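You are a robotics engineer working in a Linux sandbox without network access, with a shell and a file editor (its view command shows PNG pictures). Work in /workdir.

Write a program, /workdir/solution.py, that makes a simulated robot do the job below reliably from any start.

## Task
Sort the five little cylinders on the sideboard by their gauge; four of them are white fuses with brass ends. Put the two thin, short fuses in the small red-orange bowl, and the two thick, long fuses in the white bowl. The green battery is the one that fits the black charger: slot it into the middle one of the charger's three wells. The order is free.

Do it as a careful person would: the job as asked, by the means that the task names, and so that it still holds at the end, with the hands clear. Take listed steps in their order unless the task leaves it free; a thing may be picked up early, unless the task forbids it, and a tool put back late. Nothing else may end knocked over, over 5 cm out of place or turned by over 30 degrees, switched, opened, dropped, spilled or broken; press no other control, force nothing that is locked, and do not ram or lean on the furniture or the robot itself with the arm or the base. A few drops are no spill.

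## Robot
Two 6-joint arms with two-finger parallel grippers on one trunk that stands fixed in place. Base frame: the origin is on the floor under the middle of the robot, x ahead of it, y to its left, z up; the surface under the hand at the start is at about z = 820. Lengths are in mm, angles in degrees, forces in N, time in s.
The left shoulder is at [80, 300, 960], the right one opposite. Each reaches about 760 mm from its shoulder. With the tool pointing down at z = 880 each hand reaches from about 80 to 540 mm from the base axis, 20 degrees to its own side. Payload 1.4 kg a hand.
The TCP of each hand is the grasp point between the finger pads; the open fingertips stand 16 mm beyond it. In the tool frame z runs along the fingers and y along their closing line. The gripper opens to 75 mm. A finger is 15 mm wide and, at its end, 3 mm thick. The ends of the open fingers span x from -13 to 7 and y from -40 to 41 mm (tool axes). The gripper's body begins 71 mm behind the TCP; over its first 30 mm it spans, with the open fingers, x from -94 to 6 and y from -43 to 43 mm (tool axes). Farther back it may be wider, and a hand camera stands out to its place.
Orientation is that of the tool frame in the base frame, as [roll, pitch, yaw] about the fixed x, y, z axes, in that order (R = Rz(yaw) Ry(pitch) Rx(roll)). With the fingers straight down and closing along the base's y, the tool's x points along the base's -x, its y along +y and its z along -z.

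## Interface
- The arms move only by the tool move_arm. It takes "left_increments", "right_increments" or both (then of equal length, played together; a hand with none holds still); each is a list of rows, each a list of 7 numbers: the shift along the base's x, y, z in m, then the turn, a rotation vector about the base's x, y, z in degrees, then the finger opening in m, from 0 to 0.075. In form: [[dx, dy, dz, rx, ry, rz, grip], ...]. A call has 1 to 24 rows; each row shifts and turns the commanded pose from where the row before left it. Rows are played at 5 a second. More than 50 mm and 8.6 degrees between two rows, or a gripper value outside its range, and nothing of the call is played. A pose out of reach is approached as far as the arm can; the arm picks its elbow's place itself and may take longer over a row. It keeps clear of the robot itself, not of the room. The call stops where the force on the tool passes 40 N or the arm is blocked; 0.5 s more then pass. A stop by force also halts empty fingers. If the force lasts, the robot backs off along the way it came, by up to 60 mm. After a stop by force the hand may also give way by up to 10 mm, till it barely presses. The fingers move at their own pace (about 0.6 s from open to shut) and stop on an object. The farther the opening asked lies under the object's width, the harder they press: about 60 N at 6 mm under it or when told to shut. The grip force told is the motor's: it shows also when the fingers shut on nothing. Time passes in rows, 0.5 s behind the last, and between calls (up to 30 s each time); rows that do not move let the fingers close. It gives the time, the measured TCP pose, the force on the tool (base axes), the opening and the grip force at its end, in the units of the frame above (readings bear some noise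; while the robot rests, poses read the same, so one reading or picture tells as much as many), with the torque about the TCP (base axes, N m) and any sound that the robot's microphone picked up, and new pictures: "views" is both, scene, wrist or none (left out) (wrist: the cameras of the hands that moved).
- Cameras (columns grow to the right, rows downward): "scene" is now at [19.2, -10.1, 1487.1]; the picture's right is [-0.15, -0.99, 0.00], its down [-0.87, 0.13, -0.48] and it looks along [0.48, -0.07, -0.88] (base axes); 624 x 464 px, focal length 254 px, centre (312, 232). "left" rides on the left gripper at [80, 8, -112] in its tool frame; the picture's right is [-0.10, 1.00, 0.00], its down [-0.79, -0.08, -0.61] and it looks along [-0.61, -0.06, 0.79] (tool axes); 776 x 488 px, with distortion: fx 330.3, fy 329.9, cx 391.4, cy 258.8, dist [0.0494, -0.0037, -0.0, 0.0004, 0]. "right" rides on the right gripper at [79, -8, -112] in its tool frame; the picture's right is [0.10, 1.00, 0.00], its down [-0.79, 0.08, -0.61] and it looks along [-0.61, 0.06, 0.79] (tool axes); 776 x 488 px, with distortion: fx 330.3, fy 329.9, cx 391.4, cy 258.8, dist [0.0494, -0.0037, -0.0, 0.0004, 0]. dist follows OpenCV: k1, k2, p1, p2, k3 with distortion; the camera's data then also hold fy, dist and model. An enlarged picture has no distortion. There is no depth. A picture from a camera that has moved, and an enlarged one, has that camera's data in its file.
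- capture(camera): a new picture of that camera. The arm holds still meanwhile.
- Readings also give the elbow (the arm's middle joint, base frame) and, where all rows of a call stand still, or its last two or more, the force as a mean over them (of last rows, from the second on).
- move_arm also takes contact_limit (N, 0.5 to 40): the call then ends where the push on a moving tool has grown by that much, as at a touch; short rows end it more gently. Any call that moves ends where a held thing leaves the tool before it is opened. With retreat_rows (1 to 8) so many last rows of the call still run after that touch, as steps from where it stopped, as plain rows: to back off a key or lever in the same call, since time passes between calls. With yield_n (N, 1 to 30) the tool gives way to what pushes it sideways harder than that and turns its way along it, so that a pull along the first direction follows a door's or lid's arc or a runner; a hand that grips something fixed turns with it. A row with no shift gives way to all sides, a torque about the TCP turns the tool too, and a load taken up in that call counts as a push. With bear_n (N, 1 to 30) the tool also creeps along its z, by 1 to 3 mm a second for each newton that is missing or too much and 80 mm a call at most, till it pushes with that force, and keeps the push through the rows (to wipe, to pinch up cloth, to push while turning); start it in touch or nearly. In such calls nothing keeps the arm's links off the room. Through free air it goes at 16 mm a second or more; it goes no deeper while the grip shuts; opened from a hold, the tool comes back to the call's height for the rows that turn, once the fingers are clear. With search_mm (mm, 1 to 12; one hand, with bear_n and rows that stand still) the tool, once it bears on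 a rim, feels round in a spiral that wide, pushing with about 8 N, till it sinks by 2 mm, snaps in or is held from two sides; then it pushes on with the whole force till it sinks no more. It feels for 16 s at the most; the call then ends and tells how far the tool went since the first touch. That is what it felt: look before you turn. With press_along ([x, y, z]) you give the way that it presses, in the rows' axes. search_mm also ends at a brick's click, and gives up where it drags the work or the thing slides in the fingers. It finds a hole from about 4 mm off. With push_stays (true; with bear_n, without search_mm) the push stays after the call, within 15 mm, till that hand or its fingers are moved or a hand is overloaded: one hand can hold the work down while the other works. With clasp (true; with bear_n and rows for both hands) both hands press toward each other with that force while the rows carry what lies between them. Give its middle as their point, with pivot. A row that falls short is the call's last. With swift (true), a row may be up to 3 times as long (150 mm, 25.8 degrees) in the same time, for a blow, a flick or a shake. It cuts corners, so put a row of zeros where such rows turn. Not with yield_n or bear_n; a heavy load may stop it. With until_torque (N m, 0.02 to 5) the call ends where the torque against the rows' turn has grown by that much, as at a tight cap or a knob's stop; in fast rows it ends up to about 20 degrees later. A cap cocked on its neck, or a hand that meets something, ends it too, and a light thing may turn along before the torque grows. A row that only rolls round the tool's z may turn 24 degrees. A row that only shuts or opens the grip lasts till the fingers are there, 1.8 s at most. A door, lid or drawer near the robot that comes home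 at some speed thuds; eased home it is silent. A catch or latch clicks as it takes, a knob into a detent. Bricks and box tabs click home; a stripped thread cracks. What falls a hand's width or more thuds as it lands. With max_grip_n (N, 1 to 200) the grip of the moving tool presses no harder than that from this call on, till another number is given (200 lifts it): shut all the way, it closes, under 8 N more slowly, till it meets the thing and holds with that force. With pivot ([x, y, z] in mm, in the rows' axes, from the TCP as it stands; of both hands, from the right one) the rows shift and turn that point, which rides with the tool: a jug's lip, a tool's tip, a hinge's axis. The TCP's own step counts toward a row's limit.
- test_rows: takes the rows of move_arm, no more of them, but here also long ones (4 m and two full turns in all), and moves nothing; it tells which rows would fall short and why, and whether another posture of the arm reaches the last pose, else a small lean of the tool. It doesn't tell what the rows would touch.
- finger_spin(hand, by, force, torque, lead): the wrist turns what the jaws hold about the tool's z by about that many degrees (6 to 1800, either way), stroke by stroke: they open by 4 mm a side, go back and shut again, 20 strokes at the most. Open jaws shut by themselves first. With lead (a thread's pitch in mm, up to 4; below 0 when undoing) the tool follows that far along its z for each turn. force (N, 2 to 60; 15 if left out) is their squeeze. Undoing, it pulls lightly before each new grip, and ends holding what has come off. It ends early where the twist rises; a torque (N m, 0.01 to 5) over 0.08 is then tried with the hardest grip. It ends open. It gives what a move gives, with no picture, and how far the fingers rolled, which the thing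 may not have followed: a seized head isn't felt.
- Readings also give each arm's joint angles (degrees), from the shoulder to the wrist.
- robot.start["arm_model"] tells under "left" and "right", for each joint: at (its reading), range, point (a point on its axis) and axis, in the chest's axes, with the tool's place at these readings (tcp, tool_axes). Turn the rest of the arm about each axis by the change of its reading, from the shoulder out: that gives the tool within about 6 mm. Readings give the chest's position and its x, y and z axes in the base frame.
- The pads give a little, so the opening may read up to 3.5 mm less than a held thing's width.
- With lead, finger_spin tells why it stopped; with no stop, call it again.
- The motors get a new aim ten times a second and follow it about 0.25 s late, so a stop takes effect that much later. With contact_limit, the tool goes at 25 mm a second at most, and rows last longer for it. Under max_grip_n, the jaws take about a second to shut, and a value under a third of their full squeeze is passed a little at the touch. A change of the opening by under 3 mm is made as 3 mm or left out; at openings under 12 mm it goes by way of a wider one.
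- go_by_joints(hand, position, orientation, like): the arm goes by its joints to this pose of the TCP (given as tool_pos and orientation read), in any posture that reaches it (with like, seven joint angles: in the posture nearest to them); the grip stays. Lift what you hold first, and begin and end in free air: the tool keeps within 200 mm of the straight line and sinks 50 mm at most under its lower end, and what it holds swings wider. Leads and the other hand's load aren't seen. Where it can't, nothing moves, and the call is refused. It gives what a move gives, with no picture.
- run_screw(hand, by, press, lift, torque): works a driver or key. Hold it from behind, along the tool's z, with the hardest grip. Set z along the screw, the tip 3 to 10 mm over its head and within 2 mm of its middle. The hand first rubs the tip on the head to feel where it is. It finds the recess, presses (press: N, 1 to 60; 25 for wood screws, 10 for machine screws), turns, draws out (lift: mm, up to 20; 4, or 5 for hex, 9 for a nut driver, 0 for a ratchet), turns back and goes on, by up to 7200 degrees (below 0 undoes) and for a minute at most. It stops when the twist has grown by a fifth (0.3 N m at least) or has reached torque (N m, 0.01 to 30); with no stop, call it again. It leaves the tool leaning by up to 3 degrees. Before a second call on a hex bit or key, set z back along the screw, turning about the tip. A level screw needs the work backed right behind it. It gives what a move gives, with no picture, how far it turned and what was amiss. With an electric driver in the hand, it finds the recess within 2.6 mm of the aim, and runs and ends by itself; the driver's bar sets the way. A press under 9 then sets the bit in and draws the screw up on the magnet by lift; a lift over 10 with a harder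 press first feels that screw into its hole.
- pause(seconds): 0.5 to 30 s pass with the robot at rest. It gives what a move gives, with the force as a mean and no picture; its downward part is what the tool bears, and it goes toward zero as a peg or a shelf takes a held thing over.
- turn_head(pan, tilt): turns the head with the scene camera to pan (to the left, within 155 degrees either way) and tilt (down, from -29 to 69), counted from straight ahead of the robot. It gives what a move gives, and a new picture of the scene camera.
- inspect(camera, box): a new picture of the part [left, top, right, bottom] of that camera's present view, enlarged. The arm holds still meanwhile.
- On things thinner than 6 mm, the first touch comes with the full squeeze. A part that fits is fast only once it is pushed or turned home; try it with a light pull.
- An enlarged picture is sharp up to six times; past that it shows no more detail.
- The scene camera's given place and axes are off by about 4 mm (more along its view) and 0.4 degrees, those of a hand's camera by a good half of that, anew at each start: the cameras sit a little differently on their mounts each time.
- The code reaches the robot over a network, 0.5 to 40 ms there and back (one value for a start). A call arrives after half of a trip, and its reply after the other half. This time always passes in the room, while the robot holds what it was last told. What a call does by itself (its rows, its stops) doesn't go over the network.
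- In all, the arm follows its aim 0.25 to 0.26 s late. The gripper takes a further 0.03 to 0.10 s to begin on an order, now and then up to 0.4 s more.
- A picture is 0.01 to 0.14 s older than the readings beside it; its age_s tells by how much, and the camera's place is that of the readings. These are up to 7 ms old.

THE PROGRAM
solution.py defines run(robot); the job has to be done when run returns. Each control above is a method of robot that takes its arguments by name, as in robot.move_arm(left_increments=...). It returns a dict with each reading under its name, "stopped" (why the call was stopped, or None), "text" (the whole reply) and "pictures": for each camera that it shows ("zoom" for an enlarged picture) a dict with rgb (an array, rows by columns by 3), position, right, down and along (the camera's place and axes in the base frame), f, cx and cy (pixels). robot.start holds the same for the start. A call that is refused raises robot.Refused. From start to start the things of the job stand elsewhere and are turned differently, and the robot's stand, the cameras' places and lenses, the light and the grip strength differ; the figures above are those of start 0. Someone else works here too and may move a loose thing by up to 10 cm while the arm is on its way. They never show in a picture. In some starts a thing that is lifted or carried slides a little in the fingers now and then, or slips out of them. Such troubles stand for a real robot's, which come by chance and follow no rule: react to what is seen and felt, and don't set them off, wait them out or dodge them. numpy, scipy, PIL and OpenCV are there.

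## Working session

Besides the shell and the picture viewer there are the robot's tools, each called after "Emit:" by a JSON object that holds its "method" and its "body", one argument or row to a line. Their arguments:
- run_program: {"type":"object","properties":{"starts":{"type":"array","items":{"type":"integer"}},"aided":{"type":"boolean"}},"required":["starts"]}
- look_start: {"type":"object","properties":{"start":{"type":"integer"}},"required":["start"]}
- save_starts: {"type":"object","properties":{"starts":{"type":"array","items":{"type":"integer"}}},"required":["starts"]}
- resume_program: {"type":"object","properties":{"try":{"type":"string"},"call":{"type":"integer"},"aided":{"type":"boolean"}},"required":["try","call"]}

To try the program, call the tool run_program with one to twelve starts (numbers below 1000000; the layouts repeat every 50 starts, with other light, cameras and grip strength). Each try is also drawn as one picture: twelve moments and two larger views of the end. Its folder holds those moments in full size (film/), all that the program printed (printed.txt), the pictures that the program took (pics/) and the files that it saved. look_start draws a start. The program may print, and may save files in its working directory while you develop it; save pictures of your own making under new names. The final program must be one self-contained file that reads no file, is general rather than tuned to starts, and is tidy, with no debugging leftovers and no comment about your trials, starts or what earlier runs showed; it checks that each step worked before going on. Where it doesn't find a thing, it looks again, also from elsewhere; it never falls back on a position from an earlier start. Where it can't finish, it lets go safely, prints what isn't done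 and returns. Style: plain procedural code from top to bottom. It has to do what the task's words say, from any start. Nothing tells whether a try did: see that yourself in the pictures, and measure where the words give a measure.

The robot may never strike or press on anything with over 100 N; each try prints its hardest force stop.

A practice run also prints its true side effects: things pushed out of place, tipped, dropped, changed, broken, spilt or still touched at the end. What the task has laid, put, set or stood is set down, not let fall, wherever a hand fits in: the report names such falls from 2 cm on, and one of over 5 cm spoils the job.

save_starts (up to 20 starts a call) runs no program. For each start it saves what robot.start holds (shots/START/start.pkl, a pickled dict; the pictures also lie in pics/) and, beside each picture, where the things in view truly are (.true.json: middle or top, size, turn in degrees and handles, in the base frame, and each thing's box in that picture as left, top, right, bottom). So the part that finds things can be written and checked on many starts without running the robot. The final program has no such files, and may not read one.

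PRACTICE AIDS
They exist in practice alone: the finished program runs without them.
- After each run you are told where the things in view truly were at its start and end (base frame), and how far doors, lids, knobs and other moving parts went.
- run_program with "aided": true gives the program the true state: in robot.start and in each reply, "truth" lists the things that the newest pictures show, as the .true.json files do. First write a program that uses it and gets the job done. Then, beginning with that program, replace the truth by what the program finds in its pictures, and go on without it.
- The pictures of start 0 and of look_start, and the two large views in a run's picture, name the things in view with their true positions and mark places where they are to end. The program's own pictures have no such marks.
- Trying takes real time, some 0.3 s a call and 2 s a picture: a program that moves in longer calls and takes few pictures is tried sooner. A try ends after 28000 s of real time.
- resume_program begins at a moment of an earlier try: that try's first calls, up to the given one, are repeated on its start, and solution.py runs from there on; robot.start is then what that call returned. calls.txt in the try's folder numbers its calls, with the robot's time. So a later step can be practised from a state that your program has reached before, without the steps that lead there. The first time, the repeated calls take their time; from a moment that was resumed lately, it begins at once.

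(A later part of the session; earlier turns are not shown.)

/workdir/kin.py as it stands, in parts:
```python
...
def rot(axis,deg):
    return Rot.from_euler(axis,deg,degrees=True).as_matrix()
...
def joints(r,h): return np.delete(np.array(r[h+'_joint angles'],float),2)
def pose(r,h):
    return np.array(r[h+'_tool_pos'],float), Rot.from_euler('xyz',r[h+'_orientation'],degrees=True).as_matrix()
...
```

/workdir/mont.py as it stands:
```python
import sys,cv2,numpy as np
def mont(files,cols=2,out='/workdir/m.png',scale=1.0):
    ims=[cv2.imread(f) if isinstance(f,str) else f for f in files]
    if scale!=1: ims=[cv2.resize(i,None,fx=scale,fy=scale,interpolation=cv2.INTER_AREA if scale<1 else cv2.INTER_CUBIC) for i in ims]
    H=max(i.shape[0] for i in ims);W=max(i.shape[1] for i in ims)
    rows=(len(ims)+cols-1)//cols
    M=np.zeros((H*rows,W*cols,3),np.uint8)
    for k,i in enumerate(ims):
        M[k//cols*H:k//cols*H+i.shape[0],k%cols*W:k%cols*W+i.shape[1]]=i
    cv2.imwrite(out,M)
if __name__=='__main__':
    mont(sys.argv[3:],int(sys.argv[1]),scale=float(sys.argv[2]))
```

View /workdir/m2.png

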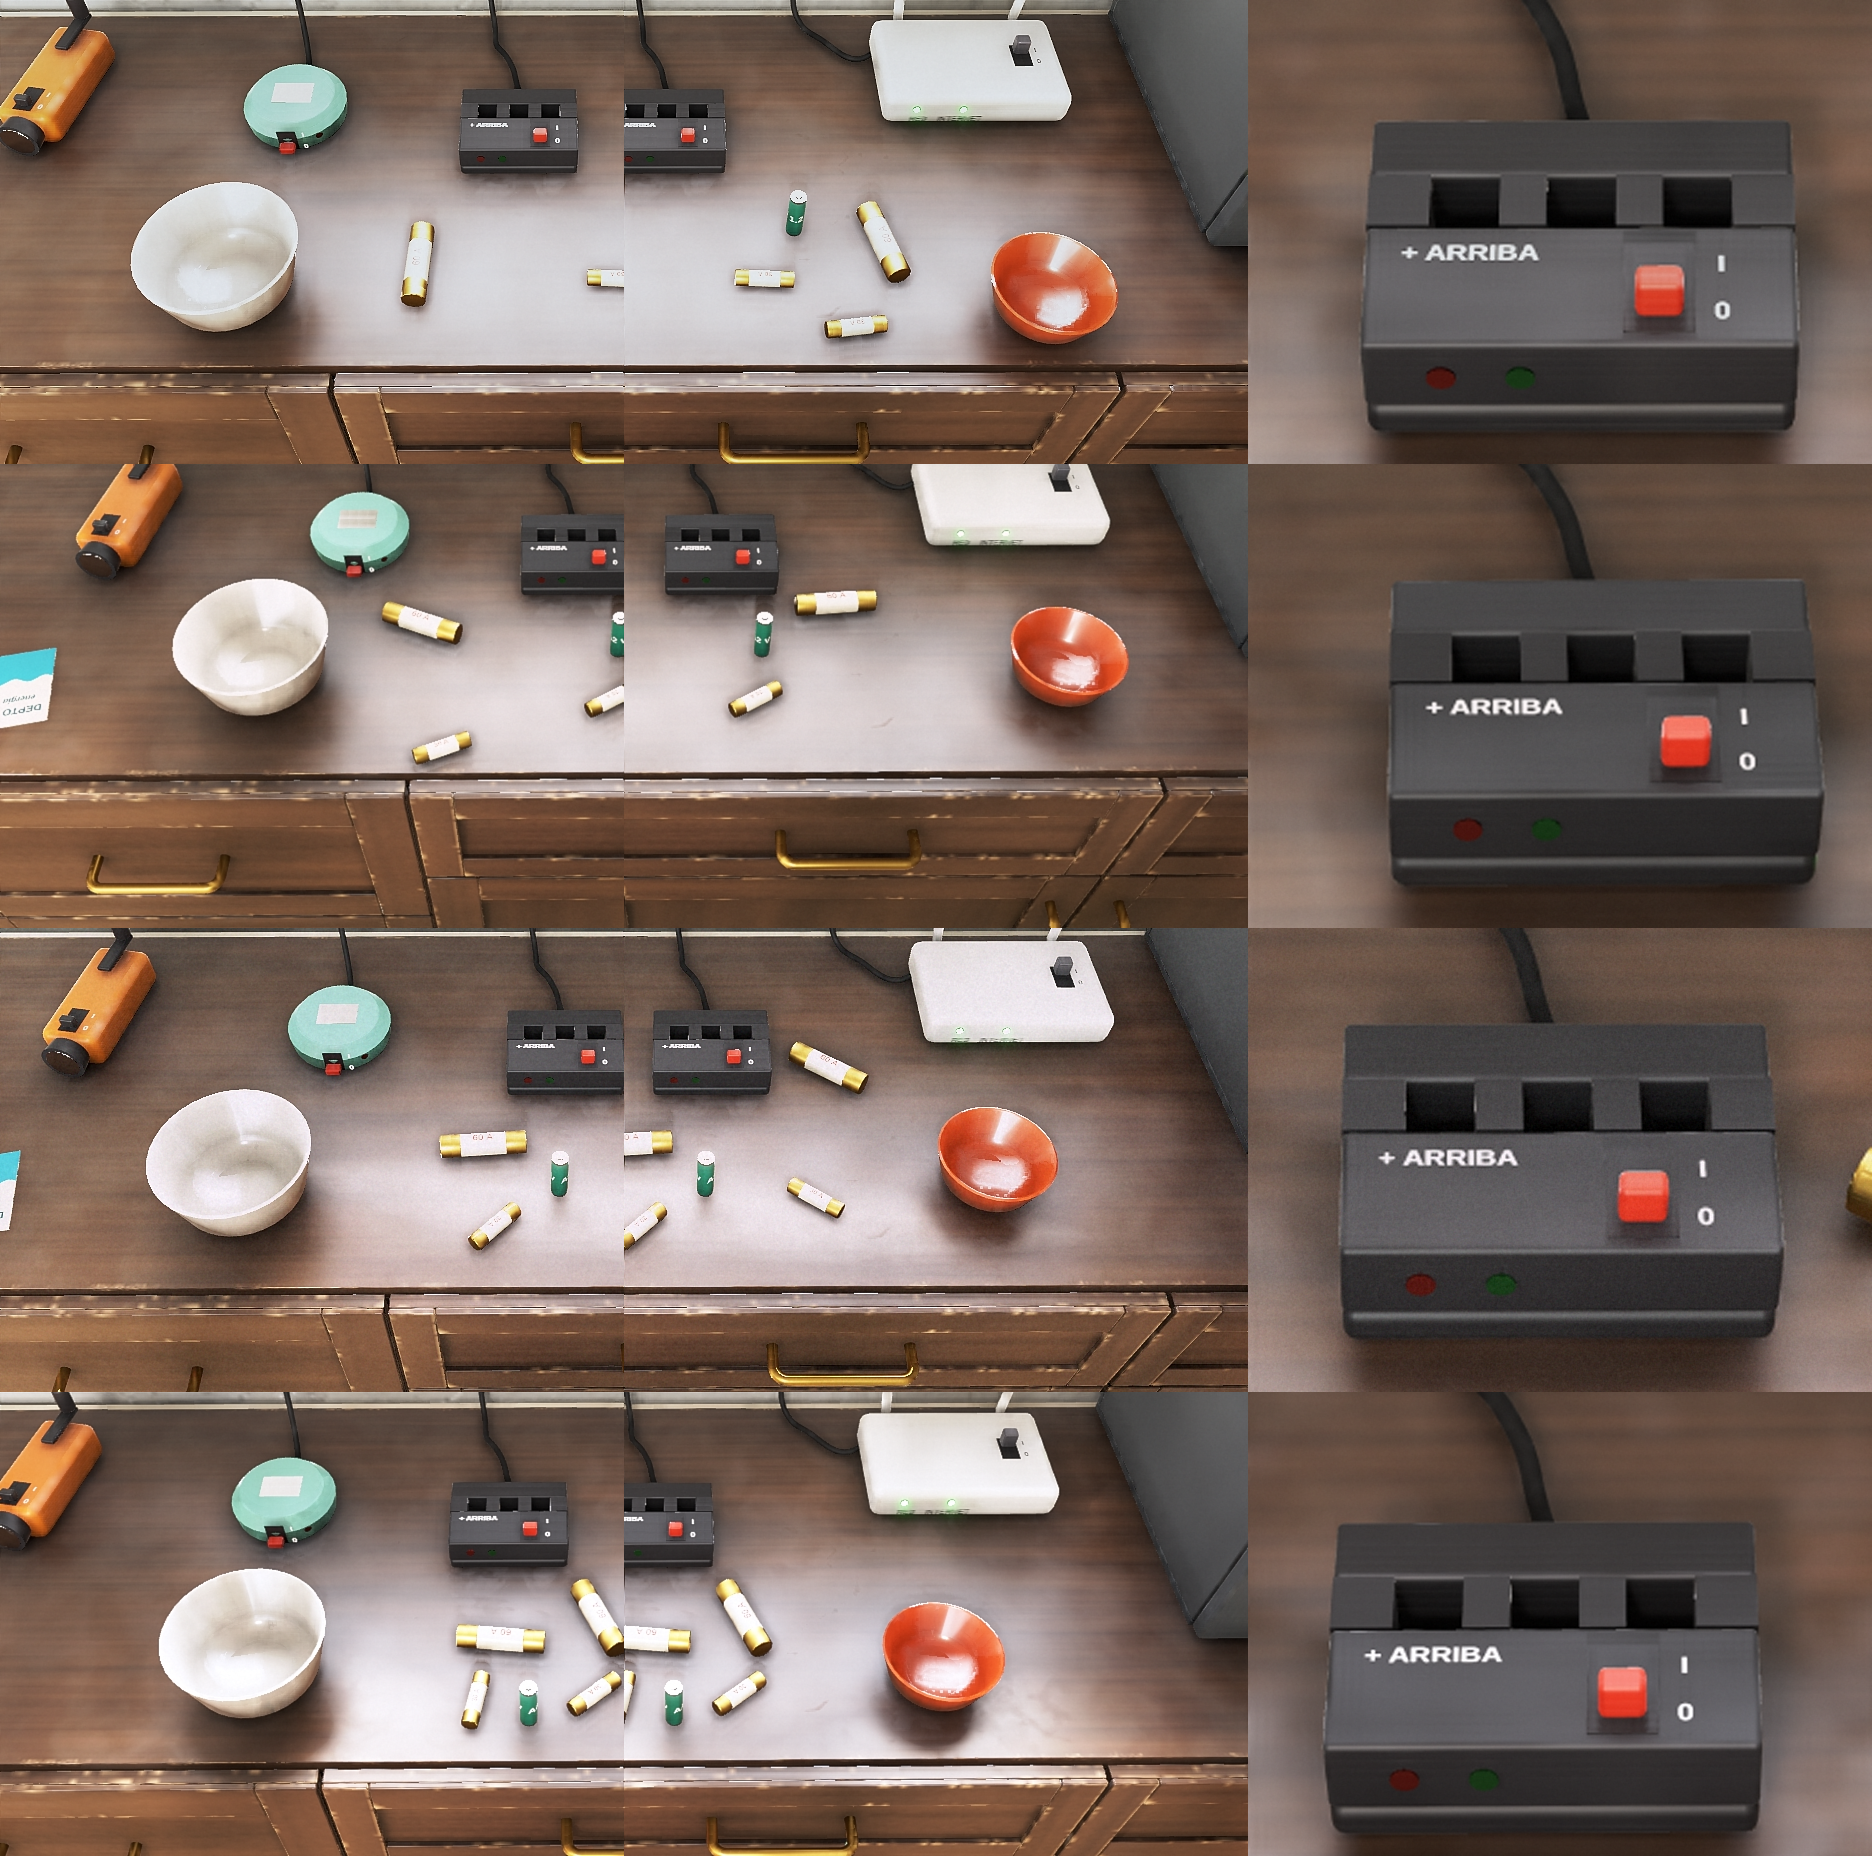

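View /workdir/m.png

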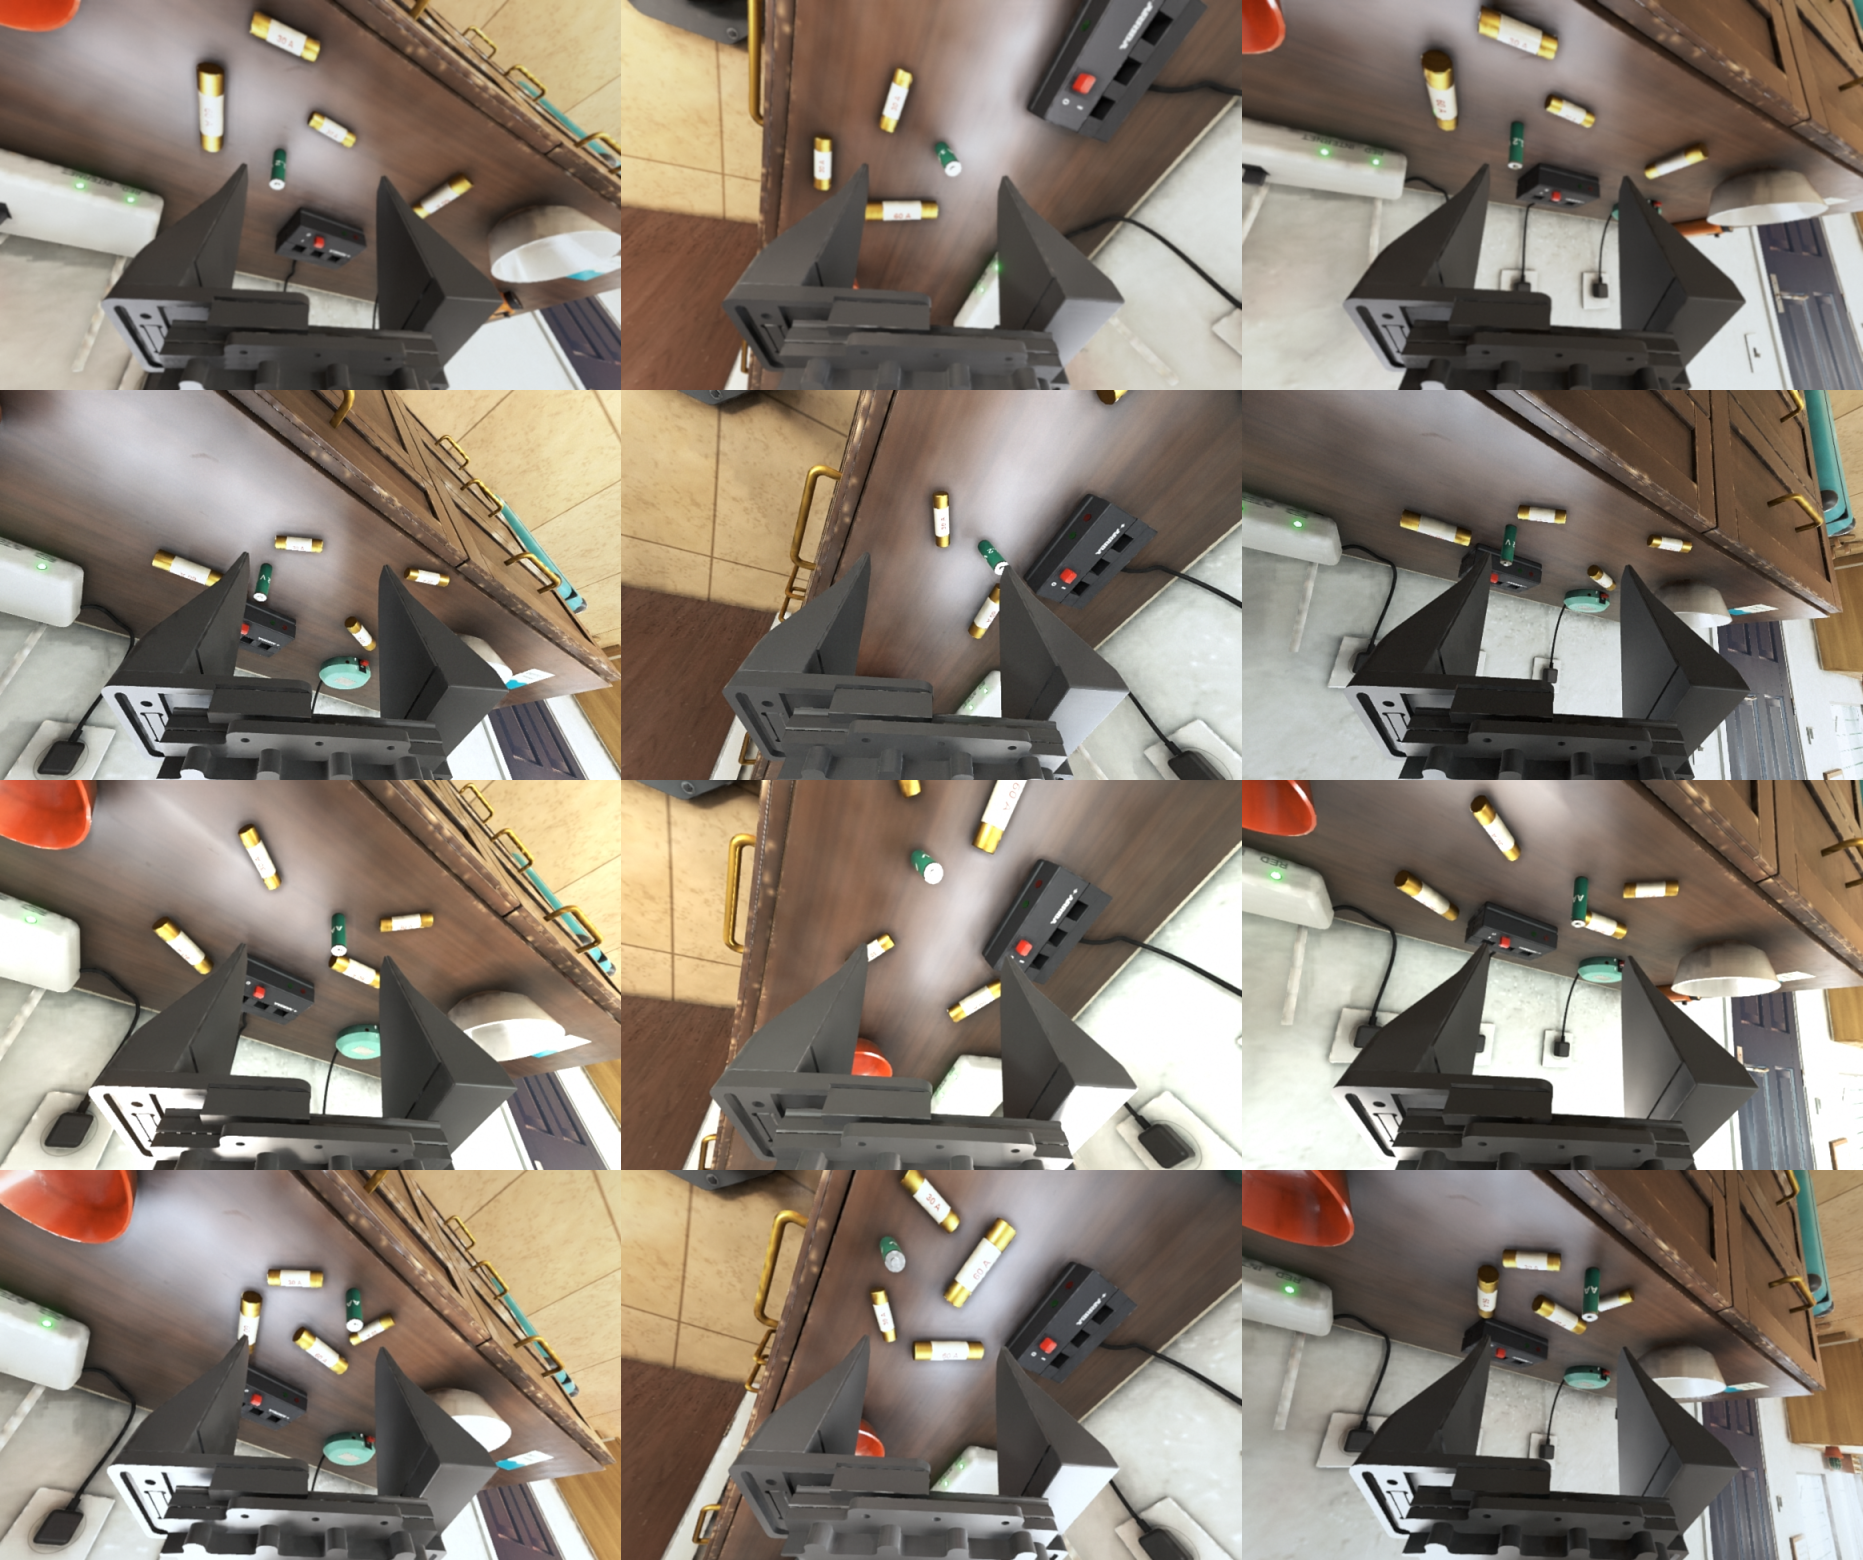

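```bash
cd /workdir; cat > vis.py <<'E'
import numpy as np, cv2
from scipy.spatial.transform import Rotation as Rot
from scipy.ndimage import map_coordinates, gaussian_filter1d
def unit(v):
    v=np.asarray(v,float); return v/np.linalg.norm(v,axis=-1,keepdims=True)
def spin(v): return Rot.from_rotvec(v,degrees=True).as_matrix()
def view_of(pic):
    rgb=pic['rgb'];f=pic['f'];K=np.array([[f,0,pic['cx']],[0,f,pic['cy']],[0,0,1]])
    if 'dist' in pic:
        K0=K.copy();K0[1,1]=pic['fy']
        rgb=cv2.undistort(rgb,K0,np.array(pic['dist'],float),None,K)
    R=np.column_stack([pic['right'],pic['down'],pic['along']])
    U,_,V=np.linalg.svd(R)
    return dict(rgb=rgb,p=np.array(pic['position'],float),R=U@V,f=f,c=np.array([pic['cx'],pic['cy']])-0.5)
def project(v,P):
    d=(np.asarray(P,float)-v['p'])@v['R']
    return v['c']+v['f']*d[...,:2]/np.maximum(d[...,2:],1)
def ray(v,px):
    px=np.asarray(px,float)
    return unit(np.concatenate([(px-v['c'])/v['f'],np.ones(px.shape[:-1]+(1,))],-1)@v['R'].T)
def on_plane(v,px,z):
    d=ray(v,px);return v['p']+d*(z-v['p'][2])/d[...,2:]
def tint(v,name):
    if name not in v:
        r,g,b=cv2.split(cv2.GaussianBlur(v['rgb'].astype(np.float32),(0,0),0.8))
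        top=np.maximum(np.maximum(r,g),b)+40
        if name=='brass': m=np.clip((np.minimum(g,r)-b-0.33*np.maximum(r-b,0)-0.03*top)/top/0.10,0,1)
        if name=='green': m=np.clip((g-r)/top/0.3,0,1)*(g>b-5)
        if name=='red': m=np.clip((r-g-0.22*top)/top/0.3,0,1)
        if name=='dark': m=-np.log(top-25)
        if name=='light': m=np.log(np.minimum(np.minimum(r,g),b)+30)
        v[name]=m.astype(np.float32)
    return v[name]
def tube_outline(eye,c,a,r,t0,t1,shut=(True,True),n=9):
    w=eye-c;w=w-a*(w@a);d=np.linalg.norm(w);w=w/d;b=np.cross(a,w)
    lim=np.arccos(min(r/d,0.99))
    P,T,O=[],[],[]
    for ph in (lim,-lim):
        rad=np.cos(ph)*w+np.sin(ph)*b
        t=np.linspace(t0,t1,n+2)[1:-1,None]
        P.append(c+a*t+r*rad);T.append(np.tile(a,(n,1)));O.append(np.tile(rad,(n,1)))
    for t,e,s in ((t0,-a,shut[0]),(t1,a,shut[1])):
        face=s and (eye-c-a*t)@e>0
        ph=np.linspace(-1,1,7)[:,None]*0.95+(np.pi if face else 0)
        rad=np.cos(ph)*w+np.sin(ph)*b
        P.append(c+a*t+r*rad);T.append(np.cross(a,rad));O.append(e+(rad if face else 0*rad))
    return np.vstack(P),np.vstack(T),np.vstack(O)
FUSE={'thin':(7.1,25.2,12.7),'thick':(10.3,38.0,18.5)}
def outline(eye,kind,c,a):
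    if kind=='battery':
        return ('green',)+tube_outline(eye,c,a,7.1,-25,24,(True,False),16)
    r,h,cap=FUSE[kind]
    parts=[tube_outline(eye,c,a,r,-h,cap-h,(True,False),5),tube_outline(eye,c,a,r,h-cap,h,(False,True),5)]
    return ('brass',)+tuple(np.vstack(x) for x in zip(*parts))
def find_edges(v,name,P,T,O,reach,least=0.25):
    px=project(v,P);t=unit(project(v,P+0.1*T)-px);n=t[:,::-1]*[1,-1]
    n*=np.sign(np.sum(n*(project(v,P+0.1*O)-px),1))[:,None]
    s=np.arange(-reach-3,reach+3.01,0.5)
    pts=px[:,None,None]+n[:,None,None]*s[None,:,None,None]+t[:,None,None]*np.array([-1.,0,1])[None,None,:,None]
    prof=map_coordinates(tint(v,name),[pts[...,1],pts[...,0]],order=1,mode='nearest').mean(2)
    g=-gaussian_filter1d(prof,2,axis=1,order=1)*8
    k=np.argmax((g*np.exp(-0.5*(s/reach)**2))[:,6:-6],1)+6
    i=np.arange(len(P))
    for _ in range(2): k=np.clip(k+np.argmax(np.stack([g[i,k-1],g[i,k],g[i,k+1]]),0)-1,1,len(s)-2)
    a,b,c=g[i,k-1],g[i,k],g[i,k+1]
    off=s[k]+0.5*np.clip(0.5*(a-c)/np.minimum(a-2*b+c,-1e-9),-1,1)
    H,W=v['rgb'].shape[:2]
    ok=(b>least)&(px>3).all(1)&(px<[W-4,H-4]).all(1)
    return px+n*off[:,None],n,ok
E
cat > t1.py <<'E'
import pickle
from vis import *
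from mont import mont
ims=[]
for s in (0,8,11):
    log=pickle.load(open(f'runs/005_start{s}/log.pkl','rb'))
    z=[r for r in log if r['tag']=='scene'][2]['pictures']['zoom']
    w=[r for r in log if r['tag']=='cal'][3]['pictures']['right']
    for pic in (z,w):
        v=view_of(pic)
        f=np.dstack([tint(v,'green'),tint(v,'brass'),tint(v,'red')])
        ims+=[v['rgb'][:400,:624,::-1]]if pic is z else []
        ims+=[(f[:400,:624]*255).astype(np.uint8)]
mont(ims,3)
E
python3 t1.py
```

```text
(no output)
```

View /workdir/m.png

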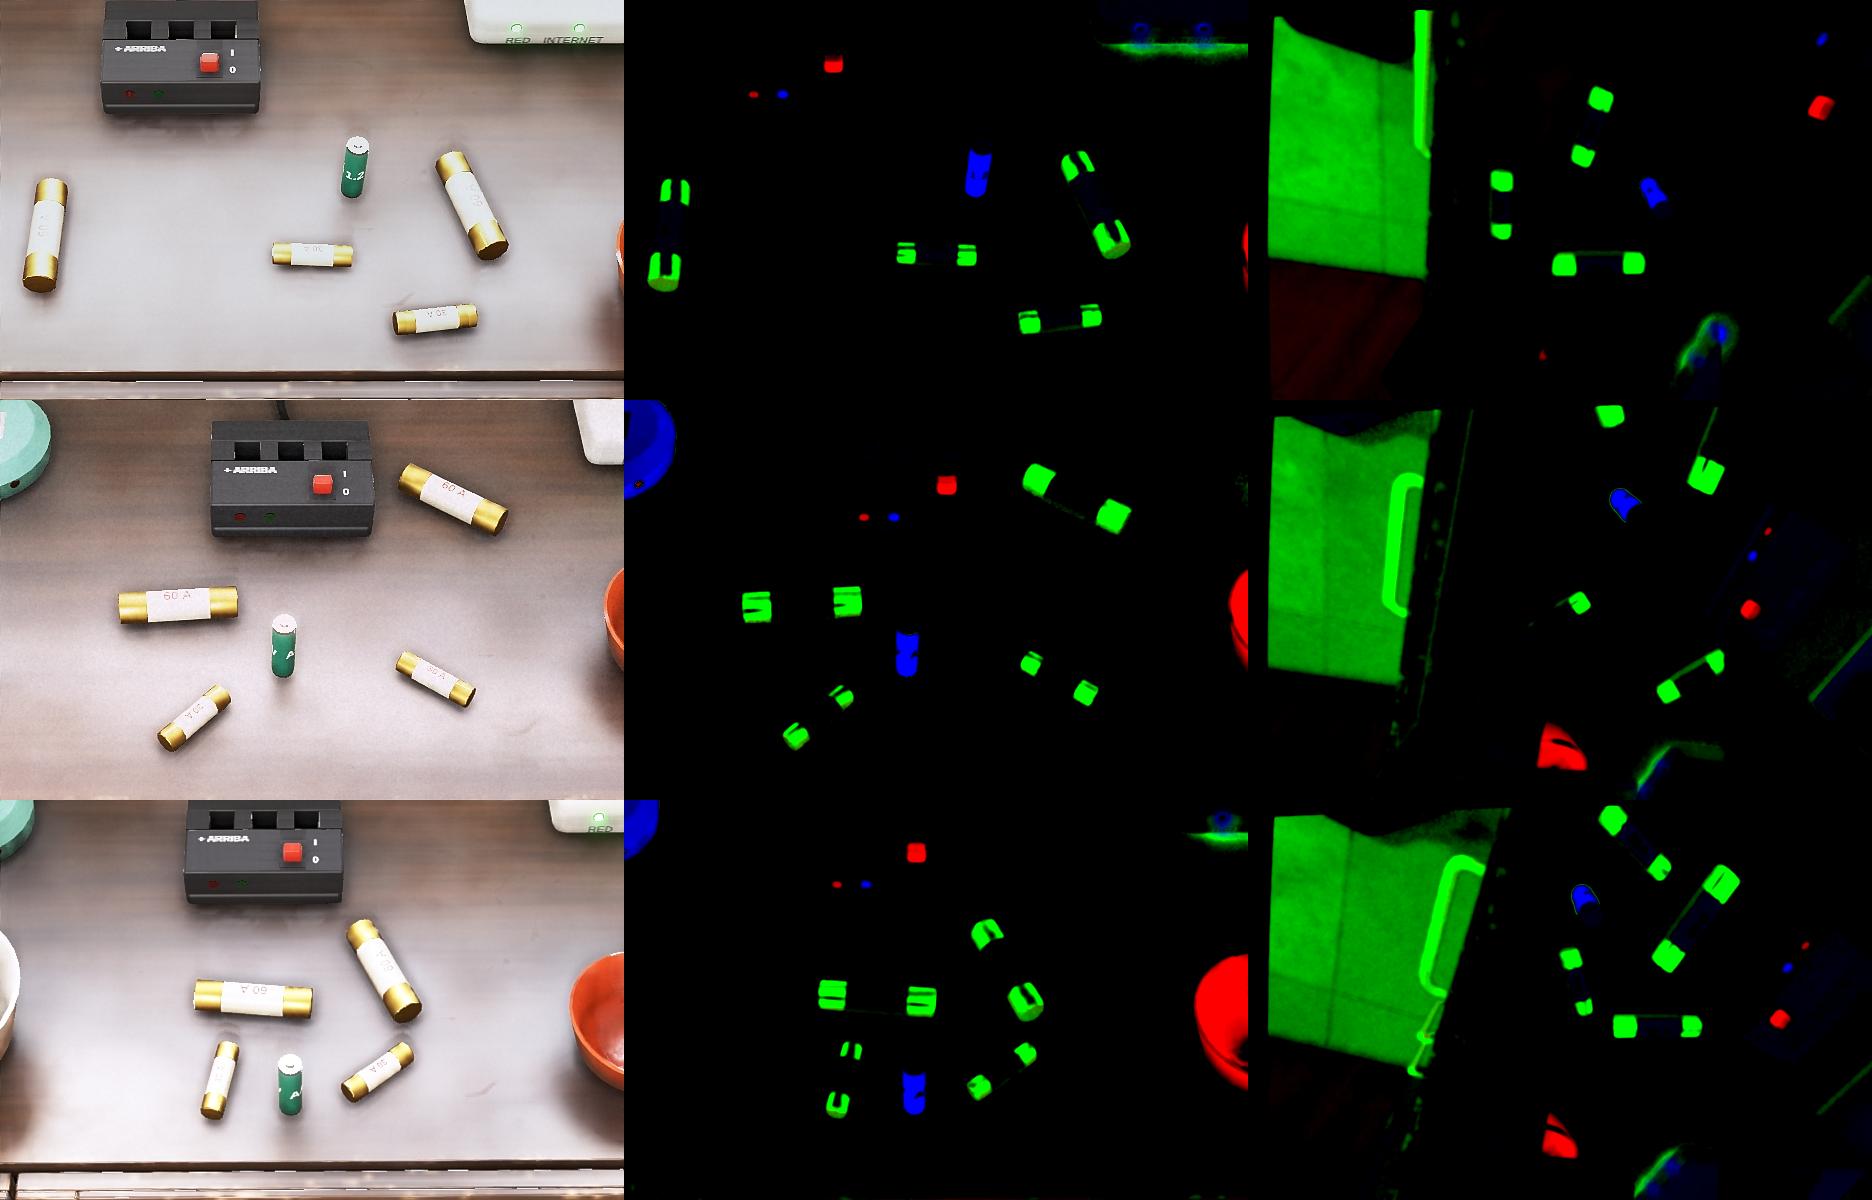

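```bash
cd /workdir; cat > t2.py <<'E'
import pickle,sys,itertools
from vis import *
from kin import *
from mont import mont
from scipy.optimize import least_squares,minimize
np.set_printoptions(precision=1,suppress=True,linewidth=200)
def things(T):
    out=[]
    for t in T:
        c=np.array(t.get('centre',[0,0,0]),float)
        if 'fuse' in t['name']:
            k='thin' if '30' in t['name'] else 'thick'
            c[2]=820+FUSE[k][0]
            out.append((k,c,rot('z',t['yaw'])@[0,1,0]))
        if t['name']=='rechargeable battery': out.append(('battery',c,np.array([0,0,1.])))
    return out
def moved(v,x,piv):
    w=dict(v);D=spin(x[3:]);w['p']=piv+D@(v['p']-piv)+x[:3];w['R']=D@v['R'];return w
def coarse(v,ths,piv,sw):
    pts={'brass':[],'green':[],'red':[sw]}
    for k,c,a in ths:
        if k=='battery': pts['green'].append(c)
        else:
            r,h,cap=FUSE[k];pts['brass']+=[c+a*(h-cap/2),c-a*(h-cap/2)]
    x=np.zeros(6)
    for sg in (14,7):
        maps={}
        for n in pts:
            m=tint(v,n);m=cv2.GaussianBlur(m,(0,0),sg)-cv2.GaussianBlur(m,(0,0),sg*2.5);maps[n]=m
        def cost(x):
            w=moved(v,x,piv);s=0
            for n in pts:
                px=project(w,np.array(pts[n]));s+=map_coordinates(maps[n],[px[:,1],px[:,0]],order=1).sum()
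            return -s+1e-4*(x[:3]@x[:3])
        if sg==14:
            g=[np.r_[0,0,0,a,b,c] for a in range(-6,7,3) for b in range(-6,7,3) for c in range(-6,7,3)]
            g=sorted(g,key=cost)[:4]
            x=min((minimize(cost,x0,method='Powell',options=dict(xtol=.05,ftol=1e-3)) for x0 in g),key=lambda r:r.fun).x
        else: x=minimize(cost,x,method='Powell',options=dict(xtol=.05,ftol=1e-3)).x
    return x
def fine(v,ths,piv,x):
    for n in ('brass','green'): tint(v,n)
    for reach in (8,5,3,2):
        w=moved(v,x,piv);E=[]
        for k,c,a in ths:
            if (c-w['p'])@w['R'][:,2]<40: continue
            n,P,T,O=outline(w['p'],k,c,a);e,nn,ok=find_edges(w,n,P,T,O,reach);E.append((P[ok],e[ok],nn[ok]))
        P,e,nn=(np.vstack(z) for z in zip(*E))
        res=lambda y:np.r_[np.sum((project(moved(v,y[:6],piv),P)-e)*nn,1)+y[6],y[:3]/10,y[3:6]/4]
        r=least_squares(res,np.r_[x,0],loss='soft_l1',f_scale=0.7);x=r.x[:6]
    return x,r.x[6],len(P),np.median(np.abs(r.fun[:-6])),e
if __name__=='__main__':
  out={}
  for s in (0,1,8,11):
    log=pickle.load(open(f'runs/005_start{s}/log.pkl','rb'))
    T=[r for r in log if r['tag']=='head'][0]['truth'];ths=things(T)
    sw=np.array([t['top'] for t in T if 'well' in t['name']][0])+[-38,-20,31]
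    print('start',s);ims=[]
    for r in log:
        if r['tag']!='cal': continue
        h=r['hand'];v=view_of(r['pictures'][h]);p,R=pose(r,h)
        x=coarse(v,ths,p,sw);x,dil,n,med,e=fine(v,ths,p,x)
        if s in (0,1): print(h[0],joints(r,h),'dp',x[:3],'drot',x[3:],'tool: dp',R.T@x[:3],'drot',R.T@x[3:],'%.1f %d %.2f'%(dil,n,med))
        out.setdefault((s,h),[]).append((joints(r,h),p,R,x,n,med,v['p'],v['R']))
        im=v['rgb'][...,::-1].copy()
        for q in e: im[int(q[1]+.5),int(q[0]+.5)]=(255,0,255)
        ims.append(im[:340])
    mont(ims[:6],2,f'/workdir/m{s}.png')
  pickle.dump(out,open('cal.pkl','wb'))
E
time python3 t2.py
```

```text
start 0
r [27.4 23.9 74.5 71.3 90.1  0. ] dp [-0.1 -8.5  1. ] drot [ 0.2  3.6 -3. ] tool: dp [ 3.7 -7.5 -1.7] drot [-1.3  3.2  3.3] -0.7 190 0.63
r [27.5 33.9 64.  67.3 90.1 -0.1] dp [ -0.6 -10.1  -2. ] drot [ 0.5  3.3 -2.8] tool: dp [ 5.5 -8.7  0.6] drot [-1.2  2.7  3.2] -0.8 227 0.73
r [22.9 35.1 64.7 66.  89.  54.6] dp [ 0.8 -7.8 -1.3] drot [ 0.6  4.  -2.5] tool: dp [-4.7 -6.4  0.6] drot [1.9 3.1 3. ] -0.7 204 0.51
r [22.1 35.1 66.2 64.2 88.4 94.2] dp [ 1.8 -9.8 -2.1] drot [ 1.1  4.1 -2.4] tool: dp [-10.   -1.8   1.3] drot [3.4 1.6 3.1] -0.5 180 0.68
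r [ 32.6  35.   65.   66.   91.  -55. ] dp [ -0.  -12.   -5.2] drot [ 0.3  4.  -2.6] tool: dp [12.6  0.4  3.7] drot [-3.7  0.4  3. ] -0.5 193 0.90
r [ 33.4  34.9  66.8  63.9  91.3 -94.3] dp [  0.8 -13.3  -8.2] drot [ 0.4  4.4 -2.7] tool: dp [10.7  9.4  6.5] drot [-3.4 -2.3  3.2] -0.3 169 0.70
r [ 26.1  23.4  84.3  50.6  79.5 -25. ] dp [-0.9 -8.4 -2.9] drot [ 0.3  4.6 -1.9] tool: dp [ 7.8 -4.3 -0.3] drot [-2.7  2.6  3.3] -0.6 184 0.94
r [ 29.4  22.4  84.8  50.1 100.5  24.1] dp [  0.8 -10.4  -4. ] drot [ 1.   3.7 -2.1] tool: dp [  1.5 -10.4   3.7] drot [-0.2  3.6  2.4] -0.7 226 0.48
r [ 27.9   3.7 114.2  22.9  90.2   0.2] dp [-1.  -7.5 -7.4] drot [ 0.8  4.  -1.3] tool: dp [ 8.1 -6.1  3. ] drot [-1.2  3.2  2.6] -0.9 223 0.57
r [27.7 44.4 51.3 53.7 89.8 -0.2] dp [  0.1 -10.2  -2.8] drot [-0.2  4.2 -2.1] tool: dp [ 5.5 -9.1  0.1] drot [-0.5  3.8  2.7] -0.9 82 0.37
r [ 28.2  -6.9 134.4   3.3  90.5   0.1] dp [-1.7 -7.3 -9.6] drot [ 0.8  4.  -0.6] tool: dp [10.4 -5.7  2.6] drot [-1.3  3.2  2.3] -1.0 218 0.46
l [40.6 24.  74.3 71.3 90.   0.3] dp [-0.7 -4.3  2.8] drot [ 1.  -0.2 -1.9] tool: dp [-2.7 -3.7 -2.3] drot [-0.6  0.5  2.1] -0.6 223 0.52
l [40.7 33.8 63.7 67.5 90.   0.2] dp [-0.3 -3.8  1.1] drot [ 1.  -0.2 -2.3] tool: dp [-2.4 -3.1 -0.5] drot [-0.3  0.5  2.5] -0.7 196 0.55
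l [ 45.6  35.   64.7  65.9  90.8 -54.9] dp [ 0.5 -3.7  2.4] drot [ 1.2  0.1 -2.4] tool: dp [-3.8  1.6 -1.7] drot [0.7 0.6 2.6] -0.4 164 0.52
l [ 46.3  35.   66.1  64.2  91.2 -94.3] dp [-2.2 -5.6  0.9] drot [ 1.6 -0.6 -2.5] tool: dp [-5.2  3.1 -0.3] drot [0.7 0.8 2.8] -0.4 163 0.64
l [36.1 35.6 63.7 66.7 89.  54.6] dp [-0.4 -1.4 -0.9] drot [ 0.3  0.1 -2.8] tool: dp [ 0.9 -1.   1. ] drot [0.  0.6 2.8] -0.9 184 0.51
l [35.3 35.1 65.5 64.6 88.7 93.8] dp [-2.1 -0.6 -1.7] drot [ 0.1 -0.5 -2.9] tool: dp [1.5 1.8 1.3] drot [0.2 0.4 2.9] -0.6 162 0.45
l [ 42.4  23.6  83.9  50.5 100.5  24.8] dp [-0.1 -1.   0.1] drot [ 1.1  0.2 -2.3] tool: dp [-0.2 -1.   0. ] drot [0.1 0.5 2.5] -0.9 200 0.58
l [ 39.2  22.3  84.8  50.   79.3 -24.3] dp [-1.4 -3.5  3.2] drot [ 1.1 -0.7 -2.2] tool: dp [-3.7 -2.7 -1.8] drot [-0.1  0.7  2.5] -0.7 154 0.54
l [ 40.8   3.6 114.1  22.8  90.   -0.2] dp [-1.5 -1.4  3.1] drot [ 1.7 -0.4 -2. ] tool: dp [-1.8 -2.1 -2.6] drot [0.  0.8 2.5] -0.8 219 0.53
l [40.7 43.7 52.3 53.4 89.8 -0.2] dp [-0.5 -3.1  0.6] drot [ 1.5 -0.5 -2.4] tool: dp [-1.7 -2.6  0.4] drot [-0.   0.6  2.8] -0.7 182 0.58
l [ 40.5  -7.7 135.6   2.4  89.8  -0.1] dp [-4.3 -1.7  3.5] drot [ 2.1 -0.9 -1.9] tool: dp [-1.3 -4.1 -3.9] drot [0.  0.7 2.8] -0.9 216 0.51
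start 1
r [29.8 24.2 73.9 71.5 90.1  0.5] dp [ 4.4 -7.1  0.1] drot [-1.8  1.4  0.8] tool: dp [-0.4 -8.3 -0. ] drot [ 0.7  2.1 -1. ] -0.4 158 0.43
r [30.  33.8 64.  67.1 90.3  0.4] dp [ 3.8 -7.  -1.1] drot [-1.8  1.4  0.8] tool: dp [ 0.4 -8.   1.1] drot [ 0.7  2.1 -1. ] -0.4 226 0.48
r [25.4 35.3 64.4 66.2 89.2 55.3] dp [ 0.3 -6.1 -1.5] drot [-1.8  2.   1.2] tool: dp [-3.1 -5.4  0.8] drot [ 2.4  1.1 -1.3] -0.5 206 0.55
r [24.6 35.3 65.3 64.8 88.9 94.5] dp [ 0.1 -3.4 -1.8] drot [-2.1  2.7  0.8] tool: dp [-3.3 -1.4  1.3] drot [ 3.3 -0.8 -0.9] -0.5 132 0.42
r [ 34.7  35.3  64.7  65.9  91.1 -54.9] dp [ 5.  -3.3 -0.1] drot [-2.6  1.9  0.6] tool: dp [ 3.3 -4.9  0.8] drot [-1.9  2.5 -0.9] -0.4 159 0.53
r [ 35.4  35.1  66.3  64.   91.4 -94.3] dp [ 2.7 -2.7 -1.9] drot [-2.2  1.1  0.7] tool: dp [3.7 0.1 2.1] drot [-2.2  0.8 -1. ] -0.4 178 0.58
r [ 28.2  23.5  84.2  50.3  79.2 -24.9] dp [ 3.1 -4.1 -2.6] drot [-2.   1.2  1. ] tool: dp [ 2.5 -4.9  1.7] drot [-0.3  2.4 -1. ] -0.5 227 0.48
r [ 31.5  22.4  84.9  49.7 100.7  24.2] dp [ 2.  -8.2 -2.1] drot [-2.   1.6  0.7] tool: dp [-0.3 -8.4  2.4] drot [ 1.3  1.8 -1.4] -0.4 207 0.49
r [ 30.2   4.  113.9  22.7  90.7   0.4] dp [ 2.6 -6.1 -4.8] drot [-2.3  1.4  0.8] tool: dp [ 3.6 -6.6  3.3] drot [ 0.5  2.3 -1.4] -0.4 226 0.46
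r [30.1 44.7 50.9 53.6 90.2  0. ] dp [ 2.8 -6.5 -3.4] drot [-2.1  1.4  0.7] tool: dp [ 2.4 -7.   2.6] drot [ 0.6  2.3 -1.2] -0.5 201 0.46
r [ 29.9  -7.2 135.2   2.4  90.    0. ] dp [ 2.8 -6.  -6.7] drot [-2.1  1.1  0.6] tool: dp [ 5.5 -6.6  3.9] drot [ 0.4  2.  -1.3] -0.6 229 0.47
l [31.3 24.3 74.  71.4 90.   0.2] dp [ 0.4 -1.5  2.6] drot [-0.1 -1.1 -1.5] tool: dp [-1.6 -1.1 -2.4] drot [-0.2 -1.   1.6] -0.3 192 0.46
l [31.6 33.8 64.2 67.2 90.   0.1] dp [ 0.1 -1.9  2.8] drot [ 0.2 -1.  -1.5] tool: dp [-1.7 -1.6 -2.4] drot [-0.3 -0.8  1.6] -0.3 217 0.57
l [ 36.5  35.1  64.6  65.8  90.8 -54.9] dp [ 1.4 -2.5  2.8] drot [ 0.4 -0.8 -1.4] tool: dp [-2.8  1.9 -2.1] drot [-0.6  0.1  1.6] -0.4 179 0.51
l [ 37.3  35.1  65.6  64.4  91.3 -94.4] dp [ 0.2 -2.3  0.5] drot [-0.  -1.4 -1.2] tool: dp [-1.6  1.7 -0.2] drot [-1.1  0.6  1.4] -0.3 181 0.49
l [26.8 35.7 63.9 66.3 88.9 54.7] dp [-1.4 -3.7  0.3] drot [ 0.3 -1.5 -1.8] tool: dp [ 3.  -2.7 -0.1] drot [ 0.7 -1.   2. ] -0.4 230 0.56
l [26.  35.5 65.7 64.5 88.6 94.2] dp [-1.2 -4.9  1.6] drot [ 0.5 -1.6 -1.8] tool: dp [ 5.  -1.1 -1.1] drot [ 1.2 -0.6  2. ] -0.5 198 0.61
l [ 33.4  23.9  83.7  50.6 100.7  24.7] dp [-1.  -2.4 -0.3] drot [ 0.3 -1.4 -1.6] tool: dp [ 0.8 -2.5 -0. ] drot [ 0.3 -1.4  1.6] -0.7 178 0.56
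l [ 30.   22.6  85.   49.7  79.4 -24.5] dp [-0.8 -2.6  2.2] drot [ 0.5 -1.6 -1.5] tool: dp [-2.5 -2.  -1.3] drot [-0.9 -0.5  2. ] -0.5 211 0.52
l [ 31.4   3.8 114.2  22.4  89.6  -0.4] dp [-1.7 -0.1  3.6] drot [ 0.5 -1.2 -1.2] tool: dp [-1.3 -1.  -3.6] drot [-0.1 -0.8  1.6] -0.4 212 0.53
l [31.6 44.3 51.7 53.4 89.7 -0.3] dp [ 0.6 -1.4  2.7] drot [ 0.5 -0.9 -1.6] tool: dp [-2.5 -0.9 -1.6] drot [ 0.1 -0.5  1.8] -0.6 162 0.56
l [ 31.3  -7.1 135.3   2.1  89.4  -0.3] dp [-2.7  0.4  3.8] drot [ 0.6 -1.4 -0.9] tool: dp [-1.3 -1.1 -4.4] drot [-0.1 -0.9  1.5] -0.6 207 0.54
start 8
start 11
real	0m20.132s
user	0m20.119s
sys	0m0.440s
```

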